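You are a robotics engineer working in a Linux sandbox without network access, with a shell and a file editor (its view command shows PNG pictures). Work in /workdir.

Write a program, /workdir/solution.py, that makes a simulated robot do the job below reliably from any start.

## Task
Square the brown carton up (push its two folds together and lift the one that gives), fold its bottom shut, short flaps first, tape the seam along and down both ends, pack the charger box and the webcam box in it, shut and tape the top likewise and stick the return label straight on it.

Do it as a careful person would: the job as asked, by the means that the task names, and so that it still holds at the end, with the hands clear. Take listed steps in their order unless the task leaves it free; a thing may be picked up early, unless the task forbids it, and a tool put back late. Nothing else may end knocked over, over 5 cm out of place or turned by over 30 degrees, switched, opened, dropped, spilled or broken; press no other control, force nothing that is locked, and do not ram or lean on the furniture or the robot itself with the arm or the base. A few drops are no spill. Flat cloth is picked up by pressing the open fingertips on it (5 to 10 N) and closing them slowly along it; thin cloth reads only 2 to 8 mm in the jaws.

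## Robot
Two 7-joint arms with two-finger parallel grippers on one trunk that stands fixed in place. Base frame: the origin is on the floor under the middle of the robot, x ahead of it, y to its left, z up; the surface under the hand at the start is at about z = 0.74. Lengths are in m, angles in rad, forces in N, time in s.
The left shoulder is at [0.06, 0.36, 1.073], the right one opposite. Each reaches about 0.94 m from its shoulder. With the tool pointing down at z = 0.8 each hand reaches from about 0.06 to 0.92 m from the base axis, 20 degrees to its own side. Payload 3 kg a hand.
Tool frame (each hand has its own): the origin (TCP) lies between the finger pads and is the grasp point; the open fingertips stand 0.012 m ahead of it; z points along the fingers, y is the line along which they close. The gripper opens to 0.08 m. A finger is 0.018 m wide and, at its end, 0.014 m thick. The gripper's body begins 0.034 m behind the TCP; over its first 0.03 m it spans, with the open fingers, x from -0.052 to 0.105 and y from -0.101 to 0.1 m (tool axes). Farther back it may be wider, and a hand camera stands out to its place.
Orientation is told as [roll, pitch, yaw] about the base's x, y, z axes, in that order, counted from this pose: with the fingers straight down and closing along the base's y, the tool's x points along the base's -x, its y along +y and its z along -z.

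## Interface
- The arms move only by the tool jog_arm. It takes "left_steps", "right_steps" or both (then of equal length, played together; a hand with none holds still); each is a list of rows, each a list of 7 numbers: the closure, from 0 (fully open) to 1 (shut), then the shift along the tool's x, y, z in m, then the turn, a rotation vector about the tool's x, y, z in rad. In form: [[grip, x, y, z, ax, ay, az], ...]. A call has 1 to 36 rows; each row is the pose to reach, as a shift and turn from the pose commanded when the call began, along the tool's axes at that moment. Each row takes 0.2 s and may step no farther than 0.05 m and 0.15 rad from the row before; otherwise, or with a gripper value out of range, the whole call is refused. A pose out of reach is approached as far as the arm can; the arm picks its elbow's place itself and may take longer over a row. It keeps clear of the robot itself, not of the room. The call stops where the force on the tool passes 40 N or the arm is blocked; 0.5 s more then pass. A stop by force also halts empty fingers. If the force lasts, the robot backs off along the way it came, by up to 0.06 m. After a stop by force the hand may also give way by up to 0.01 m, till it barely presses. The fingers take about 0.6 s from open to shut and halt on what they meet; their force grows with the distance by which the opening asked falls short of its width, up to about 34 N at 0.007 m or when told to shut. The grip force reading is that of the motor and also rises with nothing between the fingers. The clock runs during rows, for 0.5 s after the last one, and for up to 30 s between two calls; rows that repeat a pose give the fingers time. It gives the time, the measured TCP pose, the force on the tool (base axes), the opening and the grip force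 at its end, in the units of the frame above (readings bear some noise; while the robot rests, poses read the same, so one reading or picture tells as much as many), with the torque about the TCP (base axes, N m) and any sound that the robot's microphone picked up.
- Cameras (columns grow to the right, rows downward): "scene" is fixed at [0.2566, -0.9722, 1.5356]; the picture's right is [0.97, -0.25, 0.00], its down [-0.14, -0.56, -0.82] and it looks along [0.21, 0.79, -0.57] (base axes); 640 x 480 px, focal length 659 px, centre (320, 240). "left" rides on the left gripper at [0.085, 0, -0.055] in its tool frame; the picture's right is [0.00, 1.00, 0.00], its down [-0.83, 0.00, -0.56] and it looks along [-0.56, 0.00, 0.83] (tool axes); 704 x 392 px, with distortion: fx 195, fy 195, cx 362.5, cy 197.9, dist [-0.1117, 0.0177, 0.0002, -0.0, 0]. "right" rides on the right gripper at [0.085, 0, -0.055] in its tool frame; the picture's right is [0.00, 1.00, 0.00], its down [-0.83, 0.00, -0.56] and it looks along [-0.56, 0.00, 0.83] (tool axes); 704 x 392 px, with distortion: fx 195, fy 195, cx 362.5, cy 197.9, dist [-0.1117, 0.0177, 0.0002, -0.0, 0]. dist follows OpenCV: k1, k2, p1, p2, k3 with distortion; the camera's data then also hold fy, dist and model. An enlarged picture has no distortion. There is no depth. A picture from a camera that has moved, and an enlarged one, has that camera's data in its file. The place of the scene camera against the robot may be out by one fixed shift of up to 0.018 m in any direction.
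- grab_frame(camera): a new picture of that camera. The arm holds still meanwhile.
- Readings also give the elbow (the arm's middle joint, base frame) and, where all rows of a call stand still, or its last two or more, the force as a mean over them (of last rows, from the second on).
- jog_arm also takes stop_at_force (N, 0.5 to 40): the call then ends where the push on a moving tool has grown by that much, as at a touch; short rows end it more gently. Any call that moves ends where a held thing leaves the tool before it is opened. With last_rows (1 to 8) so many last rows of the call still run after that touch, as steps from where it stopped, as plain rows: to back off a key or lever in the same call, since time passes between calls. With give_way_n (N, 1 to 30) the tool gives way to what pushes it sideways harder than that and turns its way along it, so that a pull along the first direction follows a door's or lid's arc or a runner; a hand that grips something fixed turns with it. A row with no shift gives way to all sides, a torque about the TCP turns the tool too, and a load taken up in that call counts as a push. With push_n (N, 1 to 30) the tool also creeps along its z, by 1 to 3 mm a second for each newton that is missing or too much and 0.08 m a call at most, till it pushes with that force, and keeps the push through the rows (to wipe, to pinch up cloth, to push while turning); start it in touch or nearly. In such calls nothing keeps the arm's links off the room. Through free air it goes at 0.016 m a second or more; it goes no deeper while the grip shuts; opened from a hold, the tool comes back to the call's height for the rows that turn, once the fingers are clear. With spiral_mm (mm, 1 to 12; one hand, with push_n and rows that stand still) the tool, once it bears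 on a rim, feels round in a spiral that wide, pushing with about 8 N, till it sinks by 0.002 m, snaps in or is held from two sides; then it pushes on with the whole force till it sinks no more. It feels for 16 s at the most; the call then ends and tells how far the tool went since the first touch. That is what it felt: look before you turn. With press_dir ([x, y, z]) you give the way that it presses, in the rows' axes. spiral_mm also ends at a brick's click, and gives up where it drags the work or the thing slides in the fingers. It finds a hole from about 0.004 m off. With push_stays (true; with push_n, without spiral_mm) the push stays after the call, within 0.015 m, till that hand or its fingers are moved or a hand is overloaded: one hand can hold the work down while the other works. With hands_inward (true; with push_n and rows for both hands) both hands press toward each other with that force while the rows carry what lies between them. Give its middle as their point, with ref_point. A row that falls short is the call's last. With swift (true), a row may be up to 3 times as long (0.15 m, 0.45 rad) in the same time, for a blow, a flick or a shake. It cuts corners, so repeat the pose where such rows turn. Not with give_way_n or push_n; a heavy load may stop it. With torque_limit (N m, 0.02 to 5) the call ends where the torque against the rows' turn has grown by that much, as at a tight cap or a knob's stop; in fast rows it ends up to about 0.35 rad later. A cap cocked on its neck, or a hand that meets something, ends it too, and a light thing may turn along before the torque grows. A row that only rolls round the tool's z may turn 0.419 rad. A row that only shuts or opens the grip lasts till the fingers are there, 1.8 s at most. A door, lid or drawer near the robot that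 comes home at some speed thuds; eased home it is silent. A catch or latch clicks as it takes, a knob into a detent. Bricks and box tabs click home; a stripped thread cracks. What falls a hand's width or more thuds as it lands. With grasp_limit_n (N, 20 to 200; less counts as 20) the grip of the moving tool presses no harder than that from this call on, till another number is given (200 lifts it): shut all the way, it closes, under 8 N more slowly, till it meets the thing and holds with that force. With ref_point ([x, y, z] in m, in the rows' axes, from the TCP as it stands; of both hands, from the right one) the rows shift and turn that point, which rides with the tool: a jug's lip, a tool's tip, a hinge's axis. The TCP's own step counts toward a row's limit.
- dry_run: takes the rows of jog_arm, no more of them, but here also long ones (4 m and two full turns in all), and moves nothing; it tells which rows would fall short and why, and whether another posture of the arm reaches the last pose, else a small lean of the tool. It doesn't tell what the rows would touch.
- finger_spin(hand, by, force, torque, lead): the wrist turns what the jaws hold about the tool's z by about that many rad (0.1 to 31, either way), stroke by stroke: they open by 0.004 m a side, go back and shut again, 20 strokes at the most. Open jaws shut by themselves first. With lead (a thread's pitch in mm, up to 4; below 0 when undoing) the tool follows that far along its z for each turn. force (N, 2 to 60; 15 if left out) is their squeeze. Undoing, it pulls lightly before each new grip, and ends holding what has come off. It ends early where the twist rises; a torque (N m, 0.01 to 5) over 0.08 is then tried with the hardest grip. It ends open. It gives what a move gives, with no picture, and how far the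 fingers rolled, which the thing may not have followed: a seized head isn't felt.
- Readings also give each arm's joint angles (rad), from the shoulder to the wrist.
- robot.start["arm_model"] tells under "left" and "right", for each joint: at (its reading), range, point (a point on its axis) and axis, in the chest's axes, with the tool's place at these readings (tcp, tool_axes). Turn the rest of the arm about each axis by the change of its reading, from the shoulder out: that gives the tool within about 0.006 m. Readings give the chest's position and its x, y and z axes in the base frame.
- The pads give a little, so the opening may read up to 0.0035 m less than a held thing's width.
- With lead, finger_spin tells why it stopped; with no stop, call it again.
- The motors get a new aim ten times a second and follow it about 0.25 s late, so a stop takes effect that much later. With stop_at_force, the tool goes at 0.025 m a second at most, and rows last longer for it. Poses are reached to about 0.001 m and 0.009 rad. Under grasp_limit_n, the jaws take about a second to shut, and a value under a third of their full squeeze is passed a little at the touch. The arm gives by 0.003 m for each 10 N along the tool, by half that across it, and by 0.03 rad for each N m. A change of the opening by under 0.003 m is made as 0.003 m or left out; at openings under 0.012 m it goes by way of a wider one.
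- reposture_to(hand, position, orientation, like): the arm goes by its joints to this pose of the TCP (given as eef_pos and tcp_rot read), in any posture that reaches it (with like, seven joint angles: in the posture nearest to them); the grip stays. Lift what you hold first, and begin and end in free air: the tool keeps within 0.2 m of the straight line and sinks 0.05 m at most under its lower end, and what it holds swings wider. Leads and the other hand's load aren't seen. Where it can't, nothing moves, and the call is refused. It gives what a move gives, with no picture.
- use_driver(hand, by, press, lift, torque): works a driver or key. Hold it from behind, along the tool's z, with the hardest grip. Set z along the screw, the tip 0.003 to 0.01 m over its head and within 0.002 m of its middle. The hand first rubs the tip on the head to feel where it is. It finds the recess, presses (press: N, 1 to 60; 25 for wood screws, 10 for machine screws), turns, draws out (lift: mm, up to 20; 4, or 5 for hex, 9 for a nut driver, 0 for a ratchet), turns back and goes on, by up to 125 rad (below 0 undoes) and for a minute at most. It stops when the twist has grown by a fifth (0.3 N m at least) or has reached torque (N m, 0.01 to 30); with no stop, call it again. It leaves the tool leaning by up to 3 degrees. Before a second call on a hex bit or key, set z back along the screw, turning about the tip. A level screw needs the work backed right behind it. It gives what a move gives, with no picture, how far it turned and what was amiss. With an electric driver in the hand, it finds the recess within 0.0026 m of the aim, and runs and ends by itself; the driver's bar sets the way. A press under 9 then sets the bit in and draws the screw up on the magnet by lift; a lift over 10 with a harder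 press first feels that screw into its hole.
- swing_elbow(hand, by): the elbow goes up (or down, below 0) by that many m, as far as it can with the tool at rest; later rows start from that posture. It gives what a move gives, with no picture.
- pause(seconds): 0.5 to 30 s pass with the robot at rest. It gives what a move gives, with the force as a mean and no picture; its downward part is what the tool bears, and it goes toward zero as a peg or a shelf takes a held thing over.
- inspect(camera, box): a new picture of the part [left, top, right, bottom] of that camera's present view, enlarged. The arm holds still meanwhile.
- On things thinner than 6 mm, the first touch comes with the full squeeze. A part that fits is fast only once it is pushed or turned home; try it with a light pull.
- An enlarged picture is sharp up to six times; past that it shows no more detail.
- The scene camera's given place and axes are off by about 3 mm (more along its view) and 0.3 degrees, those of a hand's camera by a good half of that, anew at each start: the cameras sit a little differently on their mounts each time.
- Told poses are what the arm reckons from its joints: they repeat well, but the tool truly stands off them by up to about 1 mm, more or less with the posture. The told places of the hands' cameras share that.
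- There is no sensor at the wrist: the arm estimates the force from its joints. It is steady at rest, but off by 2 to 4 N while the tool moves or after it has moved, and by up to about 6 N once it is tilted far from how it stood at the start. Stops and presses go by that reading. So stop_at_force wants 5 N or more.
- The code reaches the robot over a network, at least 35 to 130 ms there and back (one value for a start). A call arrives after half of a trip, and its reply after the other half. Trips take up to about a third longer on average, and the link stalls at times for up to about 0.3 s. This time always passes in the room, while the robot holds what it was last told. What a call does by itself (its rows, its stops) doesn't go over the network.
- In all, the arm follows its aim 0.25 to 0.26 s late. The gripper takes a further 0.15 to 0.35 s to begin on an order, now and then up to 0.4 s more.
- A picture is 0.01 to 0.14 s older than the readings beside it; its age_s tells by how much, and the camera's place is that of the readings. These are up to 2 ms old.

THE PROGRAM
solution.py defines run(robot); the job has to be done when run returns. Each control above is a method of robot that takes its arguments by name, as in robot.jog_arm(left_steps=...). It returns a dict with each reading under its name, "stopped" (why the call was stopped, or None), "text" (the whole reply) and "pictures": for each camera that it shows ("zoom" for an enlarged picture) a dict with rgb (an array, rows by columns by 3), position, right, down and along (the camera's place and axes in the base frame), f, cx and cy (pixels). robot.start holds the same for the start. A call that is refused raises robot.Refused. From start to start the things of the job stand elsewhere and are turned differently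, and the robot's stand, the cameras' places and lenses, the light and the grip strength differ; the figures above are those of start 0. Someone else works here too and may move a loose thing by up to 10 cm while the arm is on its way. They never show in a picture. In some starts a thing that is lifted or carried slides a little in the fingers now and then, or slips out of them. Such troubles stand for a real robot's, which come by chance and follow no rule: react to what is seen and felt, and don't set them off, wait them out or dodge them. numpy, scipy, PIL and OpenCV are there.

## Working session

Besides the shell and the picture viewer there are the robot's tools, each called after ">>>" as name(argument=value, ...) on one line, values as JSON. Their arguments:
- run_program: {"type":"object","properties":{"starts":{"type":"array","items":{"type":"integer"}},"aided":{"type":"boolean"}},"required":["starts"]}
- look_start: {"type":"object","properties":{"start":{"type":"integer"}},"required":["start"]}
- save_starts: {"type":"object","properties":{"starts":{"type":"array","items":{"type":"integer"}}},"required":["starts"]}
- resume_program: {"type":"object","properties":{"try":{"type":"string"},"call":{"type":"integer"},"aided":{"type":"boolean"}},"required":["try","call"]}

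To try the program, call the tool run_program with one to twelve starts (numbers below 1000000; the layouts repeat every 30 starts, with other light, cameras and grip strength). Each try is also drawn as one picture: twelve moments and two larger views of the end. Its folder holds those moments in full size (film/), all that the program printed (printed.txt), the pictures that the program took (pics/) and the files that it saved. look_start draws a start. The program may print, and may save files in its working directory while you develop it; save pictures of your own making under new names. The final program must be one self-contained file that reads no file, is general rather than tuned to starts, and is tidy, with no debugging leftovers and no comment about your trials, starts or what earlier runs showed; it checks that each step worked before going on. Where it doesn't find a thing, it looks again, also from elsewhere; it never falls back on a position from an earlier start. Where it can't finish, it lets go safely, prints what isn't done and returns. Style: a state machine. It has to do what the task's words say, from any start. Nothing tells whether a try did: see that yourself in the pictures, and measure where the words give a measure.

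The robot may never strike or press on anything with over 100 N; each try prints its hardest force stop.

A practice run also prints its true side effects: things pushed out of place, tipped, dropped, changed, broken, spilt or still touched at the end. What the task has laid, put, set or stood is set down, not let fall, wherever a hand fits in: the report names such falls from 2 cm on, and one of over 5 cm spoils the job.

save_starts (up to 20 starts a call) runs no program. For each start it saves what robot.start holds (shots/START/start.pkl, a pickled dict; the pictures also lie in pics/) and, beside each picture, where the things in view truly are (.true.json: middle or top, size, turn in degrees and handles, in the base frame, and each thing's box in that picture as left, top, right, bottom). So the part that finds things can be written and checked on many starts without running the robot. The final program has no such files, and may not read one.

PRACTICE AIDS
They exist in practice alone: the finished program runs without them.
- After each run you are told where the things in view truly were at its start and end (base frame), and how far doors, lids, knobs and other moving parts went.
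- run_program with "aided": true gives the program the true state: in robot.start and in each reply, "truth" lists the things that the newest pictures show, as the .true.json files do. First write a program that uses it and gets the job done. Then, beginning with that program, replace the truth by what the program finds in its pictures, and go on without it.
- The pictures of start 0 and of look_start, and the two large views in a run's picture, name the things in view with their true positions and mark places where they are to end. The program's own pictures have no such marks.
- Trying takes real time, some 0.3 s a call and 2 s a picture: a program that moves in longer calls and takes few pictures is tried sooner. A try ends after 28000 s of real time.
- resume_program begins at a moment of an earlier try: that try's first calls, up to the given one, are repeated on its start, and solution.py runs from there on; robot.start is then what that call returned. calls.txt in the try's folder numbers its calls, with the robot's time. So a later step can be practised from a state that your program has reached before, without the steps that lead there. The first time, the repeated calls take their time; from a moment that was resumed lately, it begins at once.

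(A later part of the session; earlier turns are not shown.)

>>> resume_program(try="runs/051_start34", call=161, aided=true)

```text
start 34: the program ran to its end; ended at 407 s after 117 calls; force stops 0; side effects: none; picture: runs/061_start34/film.png
truly, at the start (base frame, m): brown carton middle [0.464, -0.105, 0.742], turned -95.0 degrees; charger box middle [0.355, 0.106, 0.758], turned 99.0 degrees; brown carton inside top [0.42, -0.101, 0.818], turned -95.0 degrees; webcam box middle [0.509, 0.124, 0.76], turned -123.0 degrees; return label middle [0.625, 0.132, 0.815], turned -86.0 degrees; label feeder middle [0.651, 0.133, 0.777], turned -86.0 degrees; carton leaflet middle [0.709, -0.182, 0.882], turned -91.0 degrees; brown carton back top flap middle [0.541, -0.261, 0.751], turned to 0.0 degrees (shut 90.0, open 0.0); brown carton back wall middle [0.452, -0.254, 0.751], turned to 178.0 degrees (shut 90.0, open 0.0); brown carton front top flap middle [0.553, -0.112, 0.742], turned to 0.0 degrees (shut 90.0, open 0.0); brown carton left top flap middle [0.552, -0.077, 0.748], turned to 0.0 degrees (shut 90.0, open 0.0); brown carton left wall middle [0.467, -0.07, 0.748], turned to 2.0 degrees (shut 90.0, open 0.0); brown carton right wall middle [0.449, -0.289, 0.744], turned to 2.0 degrees (shut 90.0, open 0.0); brown carton back bottom flap middle [0.364, -0.247, 0.751], turned to 0.0 degrees (shut 90.0, open 0.0); brown carton front bottom flap middle [0.376, -0.097, 0.742], turned to 0.0 degrees (shut 90.0, open 0.0); brown carton left bottom flap middle [0.383, -0.063, 0.748], turned to 0.0 degrees (shut 90.0, open 0.0)
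truly, at the end (base frame, m): brown carton middle [0.324, -0.129, 0.866], turned -108.0 degrees; charger box middle [0.355, 0.106, 0.758], turned 99.0 degrees; brown carton inside top [0.397, -0.153, 0.911], turned -108.0 degrees; webcam box middle [0.509, 0.124, 0.76], turned -123.0 degrees; return label middle [0.625, 0.132, 0.815], turned -86.0 degrees; red tape gun middle [0.449, -0.465, 0.769], turned 17.0 degrees; brown carton right wall middle [0.362, -0.262, 0.866], turned to 87.4 degrees (shut 90.0, open 0.0); brown carton right bottom flap middle [0.375, -0.227, 0.91], turned to 95.4 degrees (shut 90.0, open 0.0); brown carton right top flap middle [0.361, -0.262, 0.782], turned to 0.0 degrees (shut 90.0, open 0.0); brown carton back wall middle [0.468, -0.183, 0.866], turned to 92.6 degrees (shut 90.0, open 0.0); brown carton back bottom flap middle [0.439, -0.173, 0.94], turned to 53.1 degrees (shut 90.0, open 0.0); brown carton back top flap middle [0.467, -0.182, 0.778], turned to 1.9 degrees (shut 90.0, open 0.0); brown carton front bottom flap middle [0.353, -0.138, 0.94], turned to 53.0 degrees (shut 90.0, open 0.0); carton leaflet middle [0.709, -0.182, 0.882], turned -91.0 degrees; brown carton left bottom flap middle [0.418, -0.085, 0.913], turned to 90.8 degrees (shut 90.0, open 0.0); brown carton front top flap middle [0.324, -0.129, 0.778], turned to 0.2 degrees (shut 90.0, open 0.0)
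truly, parts that move: brown carton back top flap turns from 90 (shut) to 0 (open) degrees: 0 at the start, 0 to 1.9 on the way, 1.9 at the end; brown carton back wall turns from 90 (shut) to 0 (open) degrees: 178 at the start, 47 to 178 on the way, 92.6 at the end; brown carton front top flap turns from 90 (shut) to 0 (open) degrees: 0 at the start, -0.4 to 0.5 on the way, 0.2 at the end; brown carton left top flap turns from 90 (shut) to 0 (open) degrees: 0 at the start, 0 to 0 on the way, 0 at the end; brown carton left wall turns from 90 (shut) to 0 (open) degrees: 2 at the start, 2 to 133 on the way, 87.4 at the end; brown carton right wall turns from 90 (shut) to 0 (open) degrees: 2 at the start, 2 to 133 on the way, 87.4 at the end; brown carton back bottom flap turns from 90 (shut) to 0 (open) degrees: 0 at the start, -2.2 to 90.5 on the way, 53.1 at the end; brown carton front bottom flap turns from 90 (shut) to 0 (open) degrees: 0 at the start, -1.4 to 90.4 on the way, 53 at the end
{'name': 'red tape gun', 'centre': [0.449, -0.471, 0.769], 'size': [0.307, 0.125, 0.058], 'yaw': 10.0, 'tilt': 0, 'foot_top_z': [0.74, 0.798], 'handles': [[0.361, -0.505, 0.769]]}
grip0 302 205 0.0219 c[92 17 29] h[-1 0 29]
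near 304 317 0.0219 c[92 17 20] h[-1 -0 36]
over 305 316 0.0219 c[92 17 20] h[-1 0 35]
moved 310 316 0.0219 c[92 18 20] h[ 0 0 36]
grip1 329 209 0.0219 c[92 17 29] h[-2 -0 29]
near 331 318 0.0219 c[92 17 22] h[-1 0 35]
over 332 318 0.0219 c[92 17 22] h[-2 0 35]
moved 337 318 0.0219 c[91 18 21] h[-1 1 35]
grip2 365 207 0.0219 c[92 18 29] h[-1 -0 29]
near 367 316 0.0219 c[91 17 21] h[-0 0 35]
over 369 316 0.0219 c[92 18 20] h[-0 -0 35]
moved 373 316 0.0219 c[92 18 20] h[-1 -0 35]
grip3 391 200 0.0219 c[92 17 29] h[-1 -0 29]
near 393 316 0.0219 c[92 18 21] h[-1 -0 35]
over 395 316 0.0219 c[91 18 21] h[-1 1 35]
moved 400 316 0.0219 c[91 17 20] h[-0 -0 35]
end 278 None 102s
```

```bash
cd /workdir; wc -l src/*; ls dev; ls runs | tail -15
```

```text
  125 src/a_geo.py
  127 src/b_arm.py
  128 src/c_plan.py
  264 src/d_moves.py
   90 src/e_rig.py
  279 src/f_see.py
  108 src/g_eyes.py
   82 src/g_stroke.py
  672 src/h_job.py
 1875 total
base.py
c1.py
col.py
e1.py
e10.py
e11.py
e12.py
e13.py
e14.py
e2.py
e3.py
e3b.py
e4.py
e5.py
e6.py
e7.py
e8.py
e9.py
ed.py
fl.py
fp.py
hook.py
k1.py
k10.py
k11.py
k2.py
k3.py
k4.py
k5.py
k6.py
k7.py
k8.py
k9.py
kin.py
lay.py
lg.sh
make.py
mont.py
off.py
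p1.py
p2.py
p3.py
p4.py
p5.py
p6.py
p7.py
p8.py
pc.py
pk.py
s1.py
s2.py
sq.py
sq2.py
states.txt
tg.sh
tp.py
v1.py
x1.py
x2.py
x3.py
x4.py
x5.py
x_lab.py
x_look.py
x_ref.py
x_survey.py
x_tape.py
051_start34
051_start35
051_start38
051_start39
051_start47
052_start16
053_start33
054_start33
055_start33
056_start33
057_start33
058_start47
059_start47
060_start47
061_start34
```

```bash
cd /workdir; cat src/a_geo.py src/b_arm.py
```

```text
"""Erect, pack, tape and label a carton with two arms.

The job is a state machine (class Job). Each state looks at the things it needs, plans postures that
keep the arms clear of the room and of each other, acts, and checks the outcome before it hands on.

Places on the table are frames with x pointing away from the robot, y to the left and z up from the
table top. The carton's length runs along the y of its frame.
"""
import itertools
import math
import re
from collections import Counter, namedtuple

import cv2
import numpy as np
from scipy.optimize import minimize
from scipy.spatial.transform import Rotation

X, Y, Z = np.eye(3)
DOWN = np.diag([-1.0, 1.0, -1.0])
HANDS = {'left': 1, 'right': -1}
TABLE_Z = 0.74
FINGERTIP = 0.012

# Carton, between the creases
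BOARD = 0.0035
LENGTH, WIDTH, FLAP = 0.22, 0.15, 0.076
LONG_WALL, SHORT_WALL = 0.101, 0.094
END, SIDE = LENGTH / 2 + BOARD, WIDTH / 2 + BOARD


# ---------------------------------------------------------------- geometry

def vec(*values):
    return np.array(values, float)


def unit(v):
    return v / np.linalg.norm(v)


def sind(degrees):
    return math.sin(math.radians(degrees))


def cosd(degrees):
    return math.cos(math.radians(degrees))


def rot(axis, degrees):
    return Rotation.from_rotvec(axis * math.radians(degrees)).as_matrix()


def axes(z, x):
    """Axes with the given z, and with x as near as can be to the given one."""
    z = unit(z)
    x = unit(x - (x @ z) * z)
    return np.column_stack([x, np.cross(z, x), z])


def wrap(degrees, period=360):
    return (degrees + period / 2) % period - period / 2


class Pose(namedtuple('Pose', 'p R')):
    def __matmul__(self, other):
        if isinstance(other, Pose):
            return Pose(self.p + self.R @ other.p, self.R @ other.R)
        return other @ self.R.T + self.p

    def inverse(self):
        return Pose(-self.p @ self.R, self.R.T)

    def shifted(self, by):
        return Pose(self.p + by, self.R)

    def gap_to(self, other):
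        """Distance and angle (rad) to another pose."""
        return np.linalg.norm(other.p - self.p), Rotation.from_matrix(self.R.T @ other.R).magnitude()

    def toward(self, other, share):
        turn = Rotation.from_matrix(self.R.T @ other.R).as_rotvec()
        return Pose(self.p + share * (other.p - self.p), self.R @ Rotation.from_rotvec(share * turn).as_matrix())

    @property
    def yaw(self):
        return math.degrees(math.atan2(self.R[1, 0], self.R[0, 0]))


def spot(x, y, yaw):
    """A place on the table."""
    return Pose(vec(x, y, TABLE_Z), rot(Z, yaw))


def with_tips_at(point, R):
    return Pose(point - FINGERTIP * R[:, 2], R)


def placed(frame, step):
    """A step ({hand: pose}) told in a frame, as one in the base frame."""
    return {hand: frame @ pose for hand, pose in step.items()}


def subdivide(steps, stride, turn):
    """The steps after the first, with more put between so that none is longer than stride or turn."""
    fine = []
    for old, new in zip(steps, steps[1:]):
        gaps = [old[hand].gap_to(new[hand]) for hand in new]
        count = max(1, *(math.ceil(max(far / stride, angle / turn) - 1e-6) for far, angle in gaps))
        fine += [{hand: old[hand].toward(new[hand], k / count) for hand in new} for k in range(1, count + 1)]
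    return fine


class Block(namedtuple('Block', 'pose half berth')):
    """A box that the arms keep clear of; berth is the distance that is comfortable for a hand."""

    @classmethod
    def on(cls, place, low, high, berth=0.03):
        low, high = vec(*low), vec(*high)
        return cls(Pose(place @ ((low + high) / 2), place.R), (high - low) / 2, berth)

    def clearance(self, centres, radii):
        out = np.abs((centres - self.pose.p) @ self.pose.R) - self.half
        return (np.linalg.norm(np.maximum(out, 0), axis=-1) + np.minimum(out.max(-1), 0) - radii).min(-1)


# ---------------------------------------------------------------- arms

# Balls (x, y, z, radius) that cover the hand and the last links, in the tool frame
HAND_BALLS = np.array(
    [(0, y, z, 0.03) for y in (-0.075, -0.038, 0, 0.038, 0.075) for z in (-0.064, -0.082)]
    + [(-0.036, 0, -0.07, 0.02), (-0.055, 0, -0.125, 0.028), (0.085, 0, -0.055, 0.022), (0.05, 0, -0.085, 0.014),
       (0, -0.075, -0.128, 0.03)]
    + [(0, 0, z, 0.05) for z in (-0.13, -0.17, -0.21)] + [(0, 0, -0.26, 0.058)])
UPPER_ARM, LINKS, WRIST_ON, HAND = slice(0, 6), slice(7, 16), slice(13, None), slice(16, None)


def hand_balls(width):
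    fingers = [(0, side * (width / 2 + out), z, radius) for side in (-1, 1)
               for out, z, radius in ((0.006, 0.002, 0.0105), (0.012, -0.013, 0.012), (0.02, -0.028, 0.014))]
    return np.vstack([HAND_BALLS, fingers])


def twists(tool, points, directions):
    """How each joint moves and turns the tool; a turn counts as the way that it makes at 0.3 m."""
    return np.concatenate([np.cross(directions, tool[..., None, :] - points), 0.3 * directions], -1)


class Arm:
    """Kinematics of one arm. Joint angles come in arrays of any number of postures."""

    def __init__(self, hand, start):
        model, chest = start['arm_model'][hand], vec(*start['chest position'])
        left, _, right = np.linalg.svd(np.transpose(model['tool_axes']))
        self.hand = hand
        self.at = vec(*model['at'])
        self.low, self.high = np.transpose(model['range'])
        self.points = chest + model['point']
        self.axes = np.array([unit(vec(*axis)) for axis in model['axis']])
        self.tool = Pose(chest + model['tcp'], left @ right)
        self.skew = np.array([np.cross(axis, -np.eye(3)) for axis in self.axes])
        self.plate_side = -HANDS[hand] * np.sign(self.axes[5] @ Y)

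    def forward(self, q):
        """Tool position and axes, and a point and the axis of each joint."""
        shape = q.shape[:-1]
        R, shift = np.broadcast_to(np.eye(3), shape + (3, 3)), np.zeros(shape + (3,))
        points, directions = np.empty(shape + (7, 3)), np.empty(shape + (7, 3))
        for i, skew in enumerate(self.skew):
            points[..., i, :], directions[..., i, :] = R @ self.points[i] + shift, R @ self.axes[i]
            angle = (q[..., i] - self.at[i])[..., None, None]
            R = R @ (np.eye(3) + np.sin(angle) * skew + (1 - np.cos(angle)) * (skew @ skew))
            shift = points[..., i, :] - R @ self.points[i]
        return R @ self.tool.p + shift, R @ self.tool.R, points, directions

    def pose(self, q):
        return Pose(*self.forward(q)[:2])

    def solve(self, q, pose, rounds):
        """Moves postures to a pose by the least joint motion, as the arm itself does. Also gives what is left."""
        for _ in range(rounds):
            p, R, points, directions = self.forward(q)
            turn = pose.R @ R.swapaxes(1, 2)
            turn = np.stack([turn[:, i, j] - turn[:, j, i] for i, j in ((2, 1), (0, 2), (1, 0))], 1) / 2
            error = np.hstack([pose.p - p, 0.3 * turn])
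            jacobian = twists(p, points, directions)
            weights = np.linalg.solve(jacobian.swapaxes(1, 2) @ jacobian + 1e-5 * np.eye(6), error[..., None])
            change = (jacobian @ weights)[..., 0]
            change /= np.maximum(1, np.abs(change).max(1, keepdims=True) / 0.5)
            q = np.clip(q + change, self.low, self.high)
        return q, np.linalg.norm(error, axis=1) + np.linalg.norm(R - pose.R, axis=(1, 2)) / 50

    def postures(self, pose, count=80):
        """A spread of postures that reach a pose, the elbow above the table and on the arm's own side."""
        seeds = np.random.default_rng(0).uniform([-1.5, -1, -1.3, 1, -2, 0.3, self.low[6]],
                                                 [1.5, 1, 1.3, 2.7, 2, 2.5, self.high[6]], (count, 7))
        q, miss = self.solve(seeds, pose, 25)
        elbow = self.forward(q)[2][:, 3]
        q = q[(miss < 1e-3) & (self.slack(q) > 0.03) & (elbow[:, 2] > 0.95) & (elbow[:, 1] * HANDS[self.hand] > 0)]
        distinct = []
        for posture in q:
            if all(np.abs(posture - other).max() > 0.15 for other in distinct):
                distinct.append(posture)
        return np.array(distinct).reshape(-1, 7)

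    def follow(self, q, poses):
        """Joint paths (posture, pose, joint) through the poses, for those of the postures that get through."""
        paths = q[:, None][:, :0]
        for pose in poses:
            if len(q):
                new, miss = self.solve(q, pose, 3)
                through = (miss < 2e-3) & (np.abs(new - q).max(1) < 0.6)
                q = new[through]
                paths = np.concatenate([paths[through], q[:, None]], 1)
        return paths

    def slack(self, q):
        """Distance (rad) from the nearest joint limit."""
        return np.minimum(q - self.low, self.high - q).min(-1)

    def agility(self, q):
        """How far a radian of joint motion takes the tool in the direction that is hardest for the arm."""
        p, _, points, directions = self.forward(q)
        jacobian = twists(p, points, directions)
        return np.sqrt(np.abs(np.linalg.eigvalsh(jacobian.swapaxes(-1, -2) @ jacobian)[..., 0]))

    def balls(self, q, tool_balls):
        """Centres and radii of balls that cover the arm; those of the hand come last."""
        p, R, points, directions = self.forward(q)
        shoulder, elbow, wrist = (points[..., i, :] for i in (0, 3, 4))
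        upper, hinge, fore, plate = (directions[..., i, :] for i in (2, 3, 4, 5))
        upper = upper * np.sign((upper * (elbow - shoulder)).sum(-1, keepdims=True))
        fore = fore * np.sign((fore * (wrist - elbow)).sum(-1, keepdims=True))
        plate = plate * self.plate_side
        links = ([(shoulder - d * Z, 0.075) for d in (0.1, 0.2)]
                 + [(shoulder + d * directions[..., 1, :], 0.068) for d in (-0.06, 0.06)]
                 + [(shoulder + d * upper, 0.063) for d in (0.1, 0.17, 0.25)]
                 + [(elbow + d * hinge, 0.064) for d in (-0.055, 0.055)]
                 + [(wrist - d * fore, 0.06) for d in (0.36, 0.29, 0.22)]
                 + [(wrist - 0.15 * fore + 0.04 * plate, 0.05), (wrist - 0.08 * fore + 0.075 * plate, 0.045),
                    (wrist + 0.075 * plate, 0.058), (wrist - 0.005 * plate, 0.06)])
        hand = p[..., None, :] + tool_balls[:, :3] @ R.swapaxes(-1, -2)
        centres = np.concatenate([np.stack([centre for centre, _ in links], -2), hand], -2)
        return centres, np.concatenate([[radius for _, radius in links], tool_balls[:, 3]])


def ball_gap(one, other):
    """Least distance between two sets of balls, for each moment."""
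    (a, radii_a), (b, radii_b) = one, other
    squares = (a * a).sum(-1)[..., :, None] + (b * b).sum(-1)[..., None, :] - 2 * a @ b.swapaxes(-1, -2)
    return (np.sqrt(np.maximum(squares, 0)) - radii_a[:, None] - radii_b).min((-1, -2))
```

```bash
cd /workdir; cat src/c_plan.py src/d_moves.py
```

```text
# ---------------------------------------------------------------- planning

Plan = namedtuple('Plan', 'merit postures why')
Scene = namedtuple('Scene', 'avoided touched')


class Planner:
    """Rates paths by how far they keep the arms from joint limits, obstacles and each other.

    A merit of 0 means touching; it nears 1 as all margins grow. A scene names the blocks that are avoided
    altogether, and those that the hands may touch and only the links have to stay clear of.
    """

    def __init__(self, start):
        self.arms = {hand: Arm(hand, start) for hand in HANDS}
        self.tool_balls = dict.fromkeys(HANDS, hand_balls(0.08))
        self.random = np.random.default_rng(0)
        self.parked = {hand: arm.solve(vec(0, -0.6, 0, 2.4, 0, 1.2, 0)[None],
                                       Pose(vec(0.4, 0.47 * HANDS[hand], 1.17), DOWN), 20)[0][0]
                       for hand, arm in self.arms.items()}

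    def balls(self, hand, q):
        return self.arms[hand].balls(q, self.tool_balls[hand])

    @staticmethod
    def margins(balls, scene):
        """Clearances by name, in units of what counts as comfortable."""
        def part(which):
            return balls[0][..., which, :], balls[1][which]
        margins = {'own arm': ball_gap(part(UPPER_ARM), part(WRIST_ON)) / 0.04}
        for name, block in scene.avoided.items():
            margins[name] = np.minimum(block.clearance(*part(LINKS)) / 0.04, block.clearance(*part(HAND)) / block.berth)
        for name, block in scene.touched.items():
            margins[name] = block.clearance(*part(LINKS)) / 0.04
        return margins

    def choices(self, hand, poses, scene, posture):
        """The better ways for one arm to follow the poses, as (merit, cost, start posture, balls, tightest margin)."""
        arm = self.arms[hand]
        paths = arm.follow(arm.postures(poses[0]), poses)
        if not len(paths):
            return []
        centres, radii = self.balls(hand, paths)
        margins = {**self.margins((centres, radii), scene), 'joint limit': arm.slack(paths) / 0.25,
                   'singularity': (arm.agility(paths) - 0.01) / 0.04}
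        margins = {name: margin.min(1) for name, margin in margins.items()}
        merits = np.tanh(np.min(list(margins.values()), 0))
        costs = 0.03 * np.abs(paths[..., [2, 4]]).mean((1, 2)) + 0.01 * np.abs(paths[:, 0] - posture).max(1)
        return [(merits[i], costs[i], paths[i, 0], (centres[i], radii),
                 f'{hand} {min(margins, key=lambda name: margins[name][i])}') for i in np.argsort(costs - merits)[:10]]

    def hand_merit(self, hand, poses, scene):
        """How clear the hand itself keeps of the blocks, whatever the posture, and of which it is least clear."""
        balls = self.tool_balls[hand]
        centres = np.array([pose @ balls[:, :3] for pose in poses])
        return min([(1.0, hand)] + [(math.tanh(block.clearance(centres, balls[:, 3]).min() / block.berth), f'{hand} {name}')
                                    for name, block in scene.avoided.items()])

    def rate(self, steps, scene, postures, least=0.0):
        """The best start postures for the steps. An arm that takes no part stays in the given posture.

        No postures are sought where the merit cannot reach `least`.
        """
        fine = steps[:1] + subdivide(steps, 0.04, 0.17)
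        merit, why = min(self.hand_merit(hand, [step[hand] for step in fine], scene) for hand in steps[0])
        if merit < least:
            return Plan(min(merit, -0.01), None, why)
        choices = {}
        for hand in HANDS:
            if hand in steps[0]:
                choices[hand] = self.choices(hand, [step[hand] for step in fine], scene, postures[hand])
            else:
                choices[hand] = [(1.0, 0.0, postures[hand], self.balls(hand, postures[hand]), '')]
            if not choices[hand]:
                return Plan(-1.0, None, f'{hand} reach')
            merit, why = max((choice[0], choice[4]) for choice in choices[hand])
            if merit < least:
                return Plan(min(merit, -0.01), None, why)
        best = Plan(-2.0, None, '')
        for left, right in itertools.product(*choices.values()):
            if min(left[0], right[0]) > best.merit:
                apart = math.tanh(ball_gap(left[3], right[3]).min() / 0.03)
                merit, why = min((left[0], left[4]), (right[0], right[4]), (apart, 'other arm'))
                merit = min(merit, 0.8 * merit + 0.1 * (left[0] + right[0])) - abs(merit) * (left[1] + right[1])
                best = max(best, Plan(merit, {'left': left[2], 'right': right[2]}, why), key=lambda plan: plan.merit)
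        return best

    def leg(self, hand, goal, scene, postures):
        """A way by the joints for one arm: its merit and the postures to pass."""
        arm, start = self.arms[hand], postures[hand]
        other = next(self.balls(name, postures[name]) for name in HANDS if name != hand)
        shares = np.linspace(0, 1, 24)[:, None]
        vias = ((start + goal) / 2)[None]
        for spread in (0.3, 0.6, None):
            paths = np.concatenate([start + (vias[:, None] - start) * shares,
                                    vias[:, None] + (goal - vias[:, None]) * shares], 1)
            balls = self.balls(hand, paths)
            ease = np.tanh(np.min([*self.margins(balls, scene).values(), ball_gap(balls, other) / 0.04], 0))
            lengths = np.linalg.norm(np.diff(paths, axis=1), axis=2).sum(1)
            best = np.argmax(ease.min(1) + 0.3 * ease.mean(1) - 0.03 * lengths)
            ends = min(ease[best, 0], ease[best, -1], 0.8)
            if spread is None or ease[best].min() > ends - 0.05:
                merit = ease[best].min() if ends < 0 else min(1.0, (ease[best].min() + 0.05) / (ends + 0.05))
                return merit, [vias[best], goal]
            middles = np.repeat([vias[best], (start + goal) / 2, self.parked[hand]], 25, 0)
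            drawn = np.clip(middles + self.random.normal(0, spread, middles.shape), arm.low + 0.1, arm.high - 0.1)
            vias = np.vstack([vias[best], drawn])

    def route(self, goals, scene, postures):
        """Legs (hand, postures to pass) that bring both arms to their goals, one arm at a time, and their merit."""
        moving = [(hand, goal) for hand, goal in goals.items() if np.abs(goal - postures[hand]).max() > 0.01]
        orders = [moving, moving[::-1]][:len(moving)]
        orders += [[(hand, self.parked[hand]), *(move for move in moving if move[0] != hand), (hand, goals[hand])]
                   for hand in HANDS]
        orders += [[*self.parked.items(), *goals.items()]]
        best = (-2.0, [])
        for order in orders if moving else [[]]:
            merit, legs, now = 1.0, [], dict(postures)
            for hand, goal in order:
                if merit > best[0]:
                    ease, passing = self.leg(hand, goal, scene, now)
                    merit, now[hand] = min(merit, ease), goal
                    legs.append((hand, passing))
            best = max(best, (merit, legs), key=lambda way: way[0])
            if best[0] > 0.8:
                break
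        return best

# ---------------------------------------------------------------- hand poses and strokes

def both(make):
    """A step for both hands from a function of the side (left 1, right -1)."""
    return {hand: make(side) for hand, side in HANDS.items()}


def raised(step, by):
    return {hand: pose.shifted(by * Z) for hand, pose in step.items()}


def leaning(toward, degrees):
    """Tool axes with the camera on the given side, the fingers pointing down and that far toward it."""
    return axes(sind(degrees) * toward - cosd(degrees) * Z, toward)


def on_flat(height):
    """Fingertips on top of the flat carton."""
    return both(lambda side: with_tips_at(vec(0, side * 0.11, height), leaning(Y, 0)))


def on_folds(angle, tilt=0.0, slide=0.0, gap=0.0):
    """Fingertips on the two folds of the flat carton, as its walls open to an angle.

    The lower long wall may tilt up, and its crease on the table may slide toward the right hand.
    """
    crease = vec(0, (WIDTH - LENGTH) / 2 - slide, BOARD)
    rise = angle - tilt
    ease = 0.004 * np.clip((angle - 6) / 20, 0, 1) + BOARD * sind(min(angle, 90))
    sink = 0.005 * min(angle / 4, 1) - BOARD * (1 - cosd(rise))
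    left, right = rot(X, -max(0, rise - 50)), rot(X, max(0, tilt - 18))
    out, up = 0.009 + gap + ease, 0.014 - BOARD
    return {'left': Pose(crease + LENGTH * vec(0, cosd(tilt), sind(tilt)) + left @ vec(0, out, up), left @ leaning(Y, 0)),
            'right': Pose(crease + WIDTH * vec(0, -cosd(rise), sind(rise)) + right @ vec(0, -out, up) - sink * Z,
                          right @ leaning(Y, 0))}


def opening(angles, gap):
    """Opens the tube past square, so that it springs back to square."""
    return [on_folds(angle, np.interp(angle, (12, 50, 85, 130), (0, 17, 30, 35)), np.interp(angle, (50, 110), (0, 0.085)), gap)
            for angle in angles]


def letting_down(gap):
    return [on_folds(angle, np.interp(angle, (88, 96, 106, 130), (8, 10.5, 14, 35)), 0.085, gap)
            for angle in (126, 122, 118, 114, 110, 106, 101, 96, 92, 88)]


def squaring(angle=0):
    """The outline of the whole stroke, from the angle that the walls have."""
    return [raised(on_folds(angle, gap=0.011), 0.17), on_folds(angle, gap=0.005),
            *opening((max(angle, 25), 50, 70, 85, 110, 130), 0)]


def clamp(height, roll, tilt, gap, forward=0.0):
    """Fingertips against both end walls. Roll turns them about the carton's length, tilt about their own line."""
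    def pose(side):
        R = axes(-side * Y, cosd(roll) * Z + sind(roll) * X) @ rot(Y, -tilt)
        return with_tips_at(vec(forward, side * (END + gap + 0.008 * abs(sind(tilt))), height), R)
    return both(pose)


class Turnover(namedtuple('Turnover', 'heights rolls tilts forward tops')):
    """A turn of the carton about its length between the two hands, which lean in from above at both ends of it.

    Heights are those of the fingertips at the start, on the way and at the end, tops those of the carton before and
    after; forward is how far the fingertips end up beyond its middle.
    """

    def taking(self, gap):
        return clamp(self.heights[0], self.rolls[0], self.tilts[0], gap)

    def leaving(self, gap):
        return clamp(self.heights[2], self.rolls[1], self.tilts[1], gap, self.forward)

    def way(self, start, end, gap):
        """From the start place to just over the end place, in the base frame."""
        lifted = raised(self.taking(gap), self.heights[1] - self.heights[0])
        steps = [placed(start.toward(end, share), lifted) for share in np.linspace(0, 1, 4)]
        for share in np.linspace(0, 1, 13)[1:]:
            tilt = np.interp(share, (0, 1), self.tilts)
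            steps.append(placed(end, clamp(self.heights[1], np.interp(share, (0, 1), self.rolls), tilt, gap,
                                           share * self.forward)))
        return steps + [placed(end, raised(self.leaving(gap), 0.012))]

    def outline(self, start, end):
        return [placed(start, raised(self.taking(0.04), self.tops[0] + 0.06 - self.heights[0])),
                placed(start, self.taking(0.02)), *self.way(start, end, 0),
                placed(end, self.leaving(0)), placed(end, self.leaving(0.02)),
                placed(end, raised(self.leaving(0.04), self.tops[1] + 0.04 - self.heights[2]))]


TUBE = LONG_WALL + 2 * FLAP
FLAT = (TUBE / 2, (LENGTH + WIDTH) / 2, 0.013)
BOTTOM_UP, UPRIGHT = 0.177, 0.1055
BOTTOM, LID = 0.179, 0.105
STANDING_UP = [Turnover((0.108, 0.18, TUBE / 2), (roll, roll + 90), tilts, 0.031, (WIDTH + 2 * BOARD, TUBE))
               for roll, tilts in ((-20, (45, 20)), (-45, (40, 28)), (-70, (20, 26)), (-120, (-20, 26)))]
TURNING_OVER = [Turnover((0.105, 0.16, 0.0755), (roll, roll + turn), (tilt, -45), 0.0, (0.18, 0.18))
                for roll, turn, tilt in ((15, -180, 40), (30, -180, 45), (-15, 180, 40), (0, -180, 50))]


def shifting(top):
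    """Ways to move the shut carton without turning it over."""
    return [Turnover((top - 0.035, top - 0.02, top - 0.035), (roll, roll), (tilt, tilt), 0.0, (top, top))
            for roll, tilt in ((0, 45), (30, 45), (-30, 45), (180, -50), (150, -50), (210, -50))]


def on_short_flaps(height):
    """Jaws round the two upright short flaps."""
    return both(lambda side: Pose(vec(-0.04 * side, side * (END - BOARD / 2), height), DOWN))


def carrying(crease, start, end):
    """Takes the carton by its short flaps from one place to another, in the base frame."""
    grip = on_short_flaps(crease - BOARD + FLAP - 0.014)
    return [placed(start, raised(grip, 0.12)), placed(start, grip),
            *(placed(start.toward(end, share), raised(grip, 0.008)) for share in np.linspace(0, 1, 5)),
            placed(end, grip), placed(end, raised(grip, 0.07))]


def astride_ends(inside, height, lean):
    """Open hands astride the end walls, the inner fingertip that far inside; the right one may lean away."""
    def pose(side):
        R = rot(X, -5 * side) @ rot(Y, lean * (side < 0)) @ rot(Z, -15 * side) @ DOWN
        tip = vec(-0.0005 * lean * (side < 0), side * (LENGTH / 2 - inside), height)
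        return with_tips_at(tip + 0.047 * side * R[:, 1], R)
    return both(pose)


def short_fold(crease, lean):
    """Folds the short flaps well past level, so that they spring back to level."""
    way = ((-0.035, 0.17), (-0.035, 0.055), (0.01, 0.055), (0.03, 0.045), (0.033, 0.02), (0.033, 0), (0.03, -0.015),
           (0.024, -0.033), (0.03, 0.01), (0.03, 0.06), (-0.03, 0.14))
    return [astride_ends(inside, crease - BOARD + up, lean) for inside, up in way]


def beside_sides(out, height, lean, near, face):
    """Shut hands leaning in over the long sides, hand `near` nearer the robot.

    The point (out, height) is the fingertips' inner edge for face 1, their outer edge for face -1.
    """
    def pose(side):
        way = X * (-1 if side == HANDS[near] else 1)
        R = leaning(way, -lean)
        return with_tips_at(out * way + height * Z + 0.008 * face * R[:, 0], R)
    return both(pose)


def long_fold(crease, spread, near):
    """Folds the long flaps down level, from upright or from spread out."""
    way = [(0.15, 0.16), (0.15, 0.04), (0.13, 0.04), (0.11, 0.048)] if spread else [(0.11, 0.17), (0.11, 0.06)]
    for angle in (-15, 0, 10, 20, 30, 45, 60, 75, 90):
        reach = np.interp(angle, (0, 90), (0.058, 0.04))
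        way.append((WIDTH / 2 - reach * sind(angle) + BOARD * cosd(angle), reach * cosd(angle) + BOARD * sind(angle)))
    return [beside_sides(out, crease + up, 30, near, 1) for out, up in way + [(0.05, 0.03), (0.08, 0.09), (0.1, 0.14)]]


def spreading(near):
    """Bends the long flaps outward, out of the way of the hand that packs."""
    arc = [(0.072 + 0.06 * sind(angle), 0.062 * cosd(angle)) for angle in (0, 10, 20, 30, 45, 60, 75, 90, 60, 30)]
    return [beside_sides(out, UPRIGHT + up, 22, near, -1) for out, up in [(0.062, 0.17), (0.062, 0.062), *arc, (0.1, 0.13)]]


def on_seam(along, height, lean):
    """Fingertips astride the seam."""
    return with_tips_at(vec(0, along, height), leaning(-Y, lean))


# The tape gun's frame: origin under the middle of the handle, x toward the nose, z up as it lies on its side
ROLLER, ROLL = vec(0.233, -0.034, 0.029), vec(0.13, 0.024)
GUN_GRIP = Pose(vec(0.04, 0, ROLLER[2]), leaning(-X, -15))
GUN_BALLS = np.array([(*GUN_GRIP.inverse() @ vec(x, y, ROLLER[2]), radius) for x, y, radius in (
    (-0.05, 0, 0.018), (0.21, -0.025, 0.03), *((*ROLL + 0.028 * vec(cosd(t), sind(t)), 0.032) for t in range(0, 360, 60)))])


def rolling(along, height, lean):
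    """The hand that holds the gun, its roller on the seam's plane and its handle leaning the way it goes (-y)."""
    R = axes(X, sind(lean) * Y - cosd(lean) * Z)
    return Pose(vec(0, along, height) - R @ ROLLER, R) @ GUN_GRIP


def holding(top):
    """Where the left hand holds the flaps while the tape is started, where it waits, and where it holds at the end."""
    first = with_tips_at(vec(0, -0.032, top), rot(Y, -3) @ leaning(-Y, 1))
    return first, on_seam(0.03, top + 0.06, 0).shifted(-0.19 * X), on_seam(0.075, top, 10)


def taping(top):
    """The outline of the stroke with the gun."""
    first, aside, last = holding(top)
    way = ((0.15, 0.1, 0, aside), (0.15, 0.1, 0, first.shifted(0.07 * Z)), (0.14, -0.04, 3, first),
           (0.12, -0.04, 3, first), (0.12, 0.02, 3, first), (0.1, 0.02, -10, first), (0.063, 0.01, -10, first), (0.063, 0.01, -10, aside),
           (0, 0.01, 10, aside), (-0.09, 0.008, 40, aside), (-0.09, 0.008, 40, last), (-0.116, 0.006, 50, last),
           (-0.116, -0.04, 50, last), (-0.116, -0.04, 40, last), (-0.16, -0.04, 40, last), (-0.2, 0.1, 30, last))
    return [{'left': left, 'right': rolling(along, top + up, lean)} for along, up, lean, left in way]


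def over_ends(top):
    """Where the cameras see the seam and both end walls."""
    return both(lambda side: Pose(vec(0, side * 0.17, top + 0.11), leaning(side * Y, -10)))


def taking_gun():
    return [{'right': GUN_GRIP.shifted(vec(x, 0, z))} for x, z in ((0.07, 0.14), (0.012, 0.05), (0, 0))]


LABEL_HALF, LABEL_HEIGHT, LABEL_PINCH = vec(0.057, 0.038), 0.075, 0.013


def pitched(ahead, degrees, side):
    """Tool axes with the fingers pointing ahead and that far down, one finger over the other."""
    return axes(cosd(degrees) * ahead - sind(degrees) * Z, side * np.cross(Z, ahead))


def peeling(side):
    """Pinches the end of the label that sticks out of the feeder, and peels the label off."""
    pinch = with_tips_at(vec(LABEL_PINCH - LABEL_HALF[0], 0, LABEL_HEIGHT + 0.007), pitched(X, 32, side))
    return [{'left': pinch.shifted(vec(x, 0, z))}
            for x, z in ((-0.07, 0.08), (-0.04, 0), (0, 0), (-0.005, 0.01), (-0.02, 0.03), (-0.06, 0.08), (-0.09, 0.16))]


def laying(across, side):
    """Lets the label's far end down on the lid, and from there the rest of it."""
    way = ((0, 0.145, 45), (0, 0.09, 45), (0.01, 0.075, 45), (0.021, 0.062, 46), (0.03, 0.046, 48), (0.035, 0.03, 50),
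           (0.036, 0.021, 52))
    return [with_tips_at(vec(across, along, LID + up), pitched(-Y, pitch, side)) for along, up, pitch in way]


def dabbing(across, along, up, lean):
    """Shut fingertips on the lid."""
    R = leaning(-Y, -lean)
    return with_tips_at(vec(across, along, LID + up + 0.008 * sind(abs(lean))), R)


def labelling(across, side):
    """The left hand lays the label, the right one holds it down, and the left one draws its fingers off it."""
    lay, waiting, holding_down = laying(across, side), dabbing(across, -0.11, 0.12, 28), dabbing(across, -0.035, -0.002, 28)
    return ([{'left': pose, 'right': waiting} for pose in lay]
            + [{'left': lay[-1], 'right': holding_down.shifted(up * Z)} for up in (0.03, 0)]
            + [{'left': lay[-1].shifted(vec(0, y, z)), 'right': holding_down} for y, z in ((0.03, 0.012), (0.13, 0.1))])


def smoothing(across):
    """Dabs the label down from end to end."""
    return [{'right': dabbing(across, along, up, 5)} for along in np.linspace(-0.048, 0.048, 6) for up in (0.008, -0.003, -0.003, 0.008)]


class Parcel(namedtuple('Parcel', 'kind size leans offset rest')):
    """A box to pack: its colour and size, how the hand leans as it takes and leaves it, how far off its middle it is
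    taken, and how high the TCP is once the box rests in the carton."""

    def packing(self, place, turn, carton, facing):
        """From over the box to its place in the carton, in the base frame."""
        toward = rot(Z, turn) @ X
        take = place @ Pose(-self.offset * toward + (self.size[2] - 0.002) * Z, leaning(toward, self.leans[0]))
        leave = carton @ Pose(vec(-0.011 * facing, 0, self.rest), leaning(facing * X, self.leans[1]))
        over = [Pose(vec(*pose.p[:2], TABLE_Z + 0.26), pose.R) for pose in (take, leave)]
        return [{'left': pose} for pose in (take.shifted(0.17 * Z), take, *over, leave)]


PARCELS = {'charger box': Parcel('white', (0.125, 0.054, 0.036), (27, 10), 0.018, 0.06),
           'webcam box': Parcel('teal', (0.095, 0.05, 0.04), (10, 10), 0.011, 0.079)}
```

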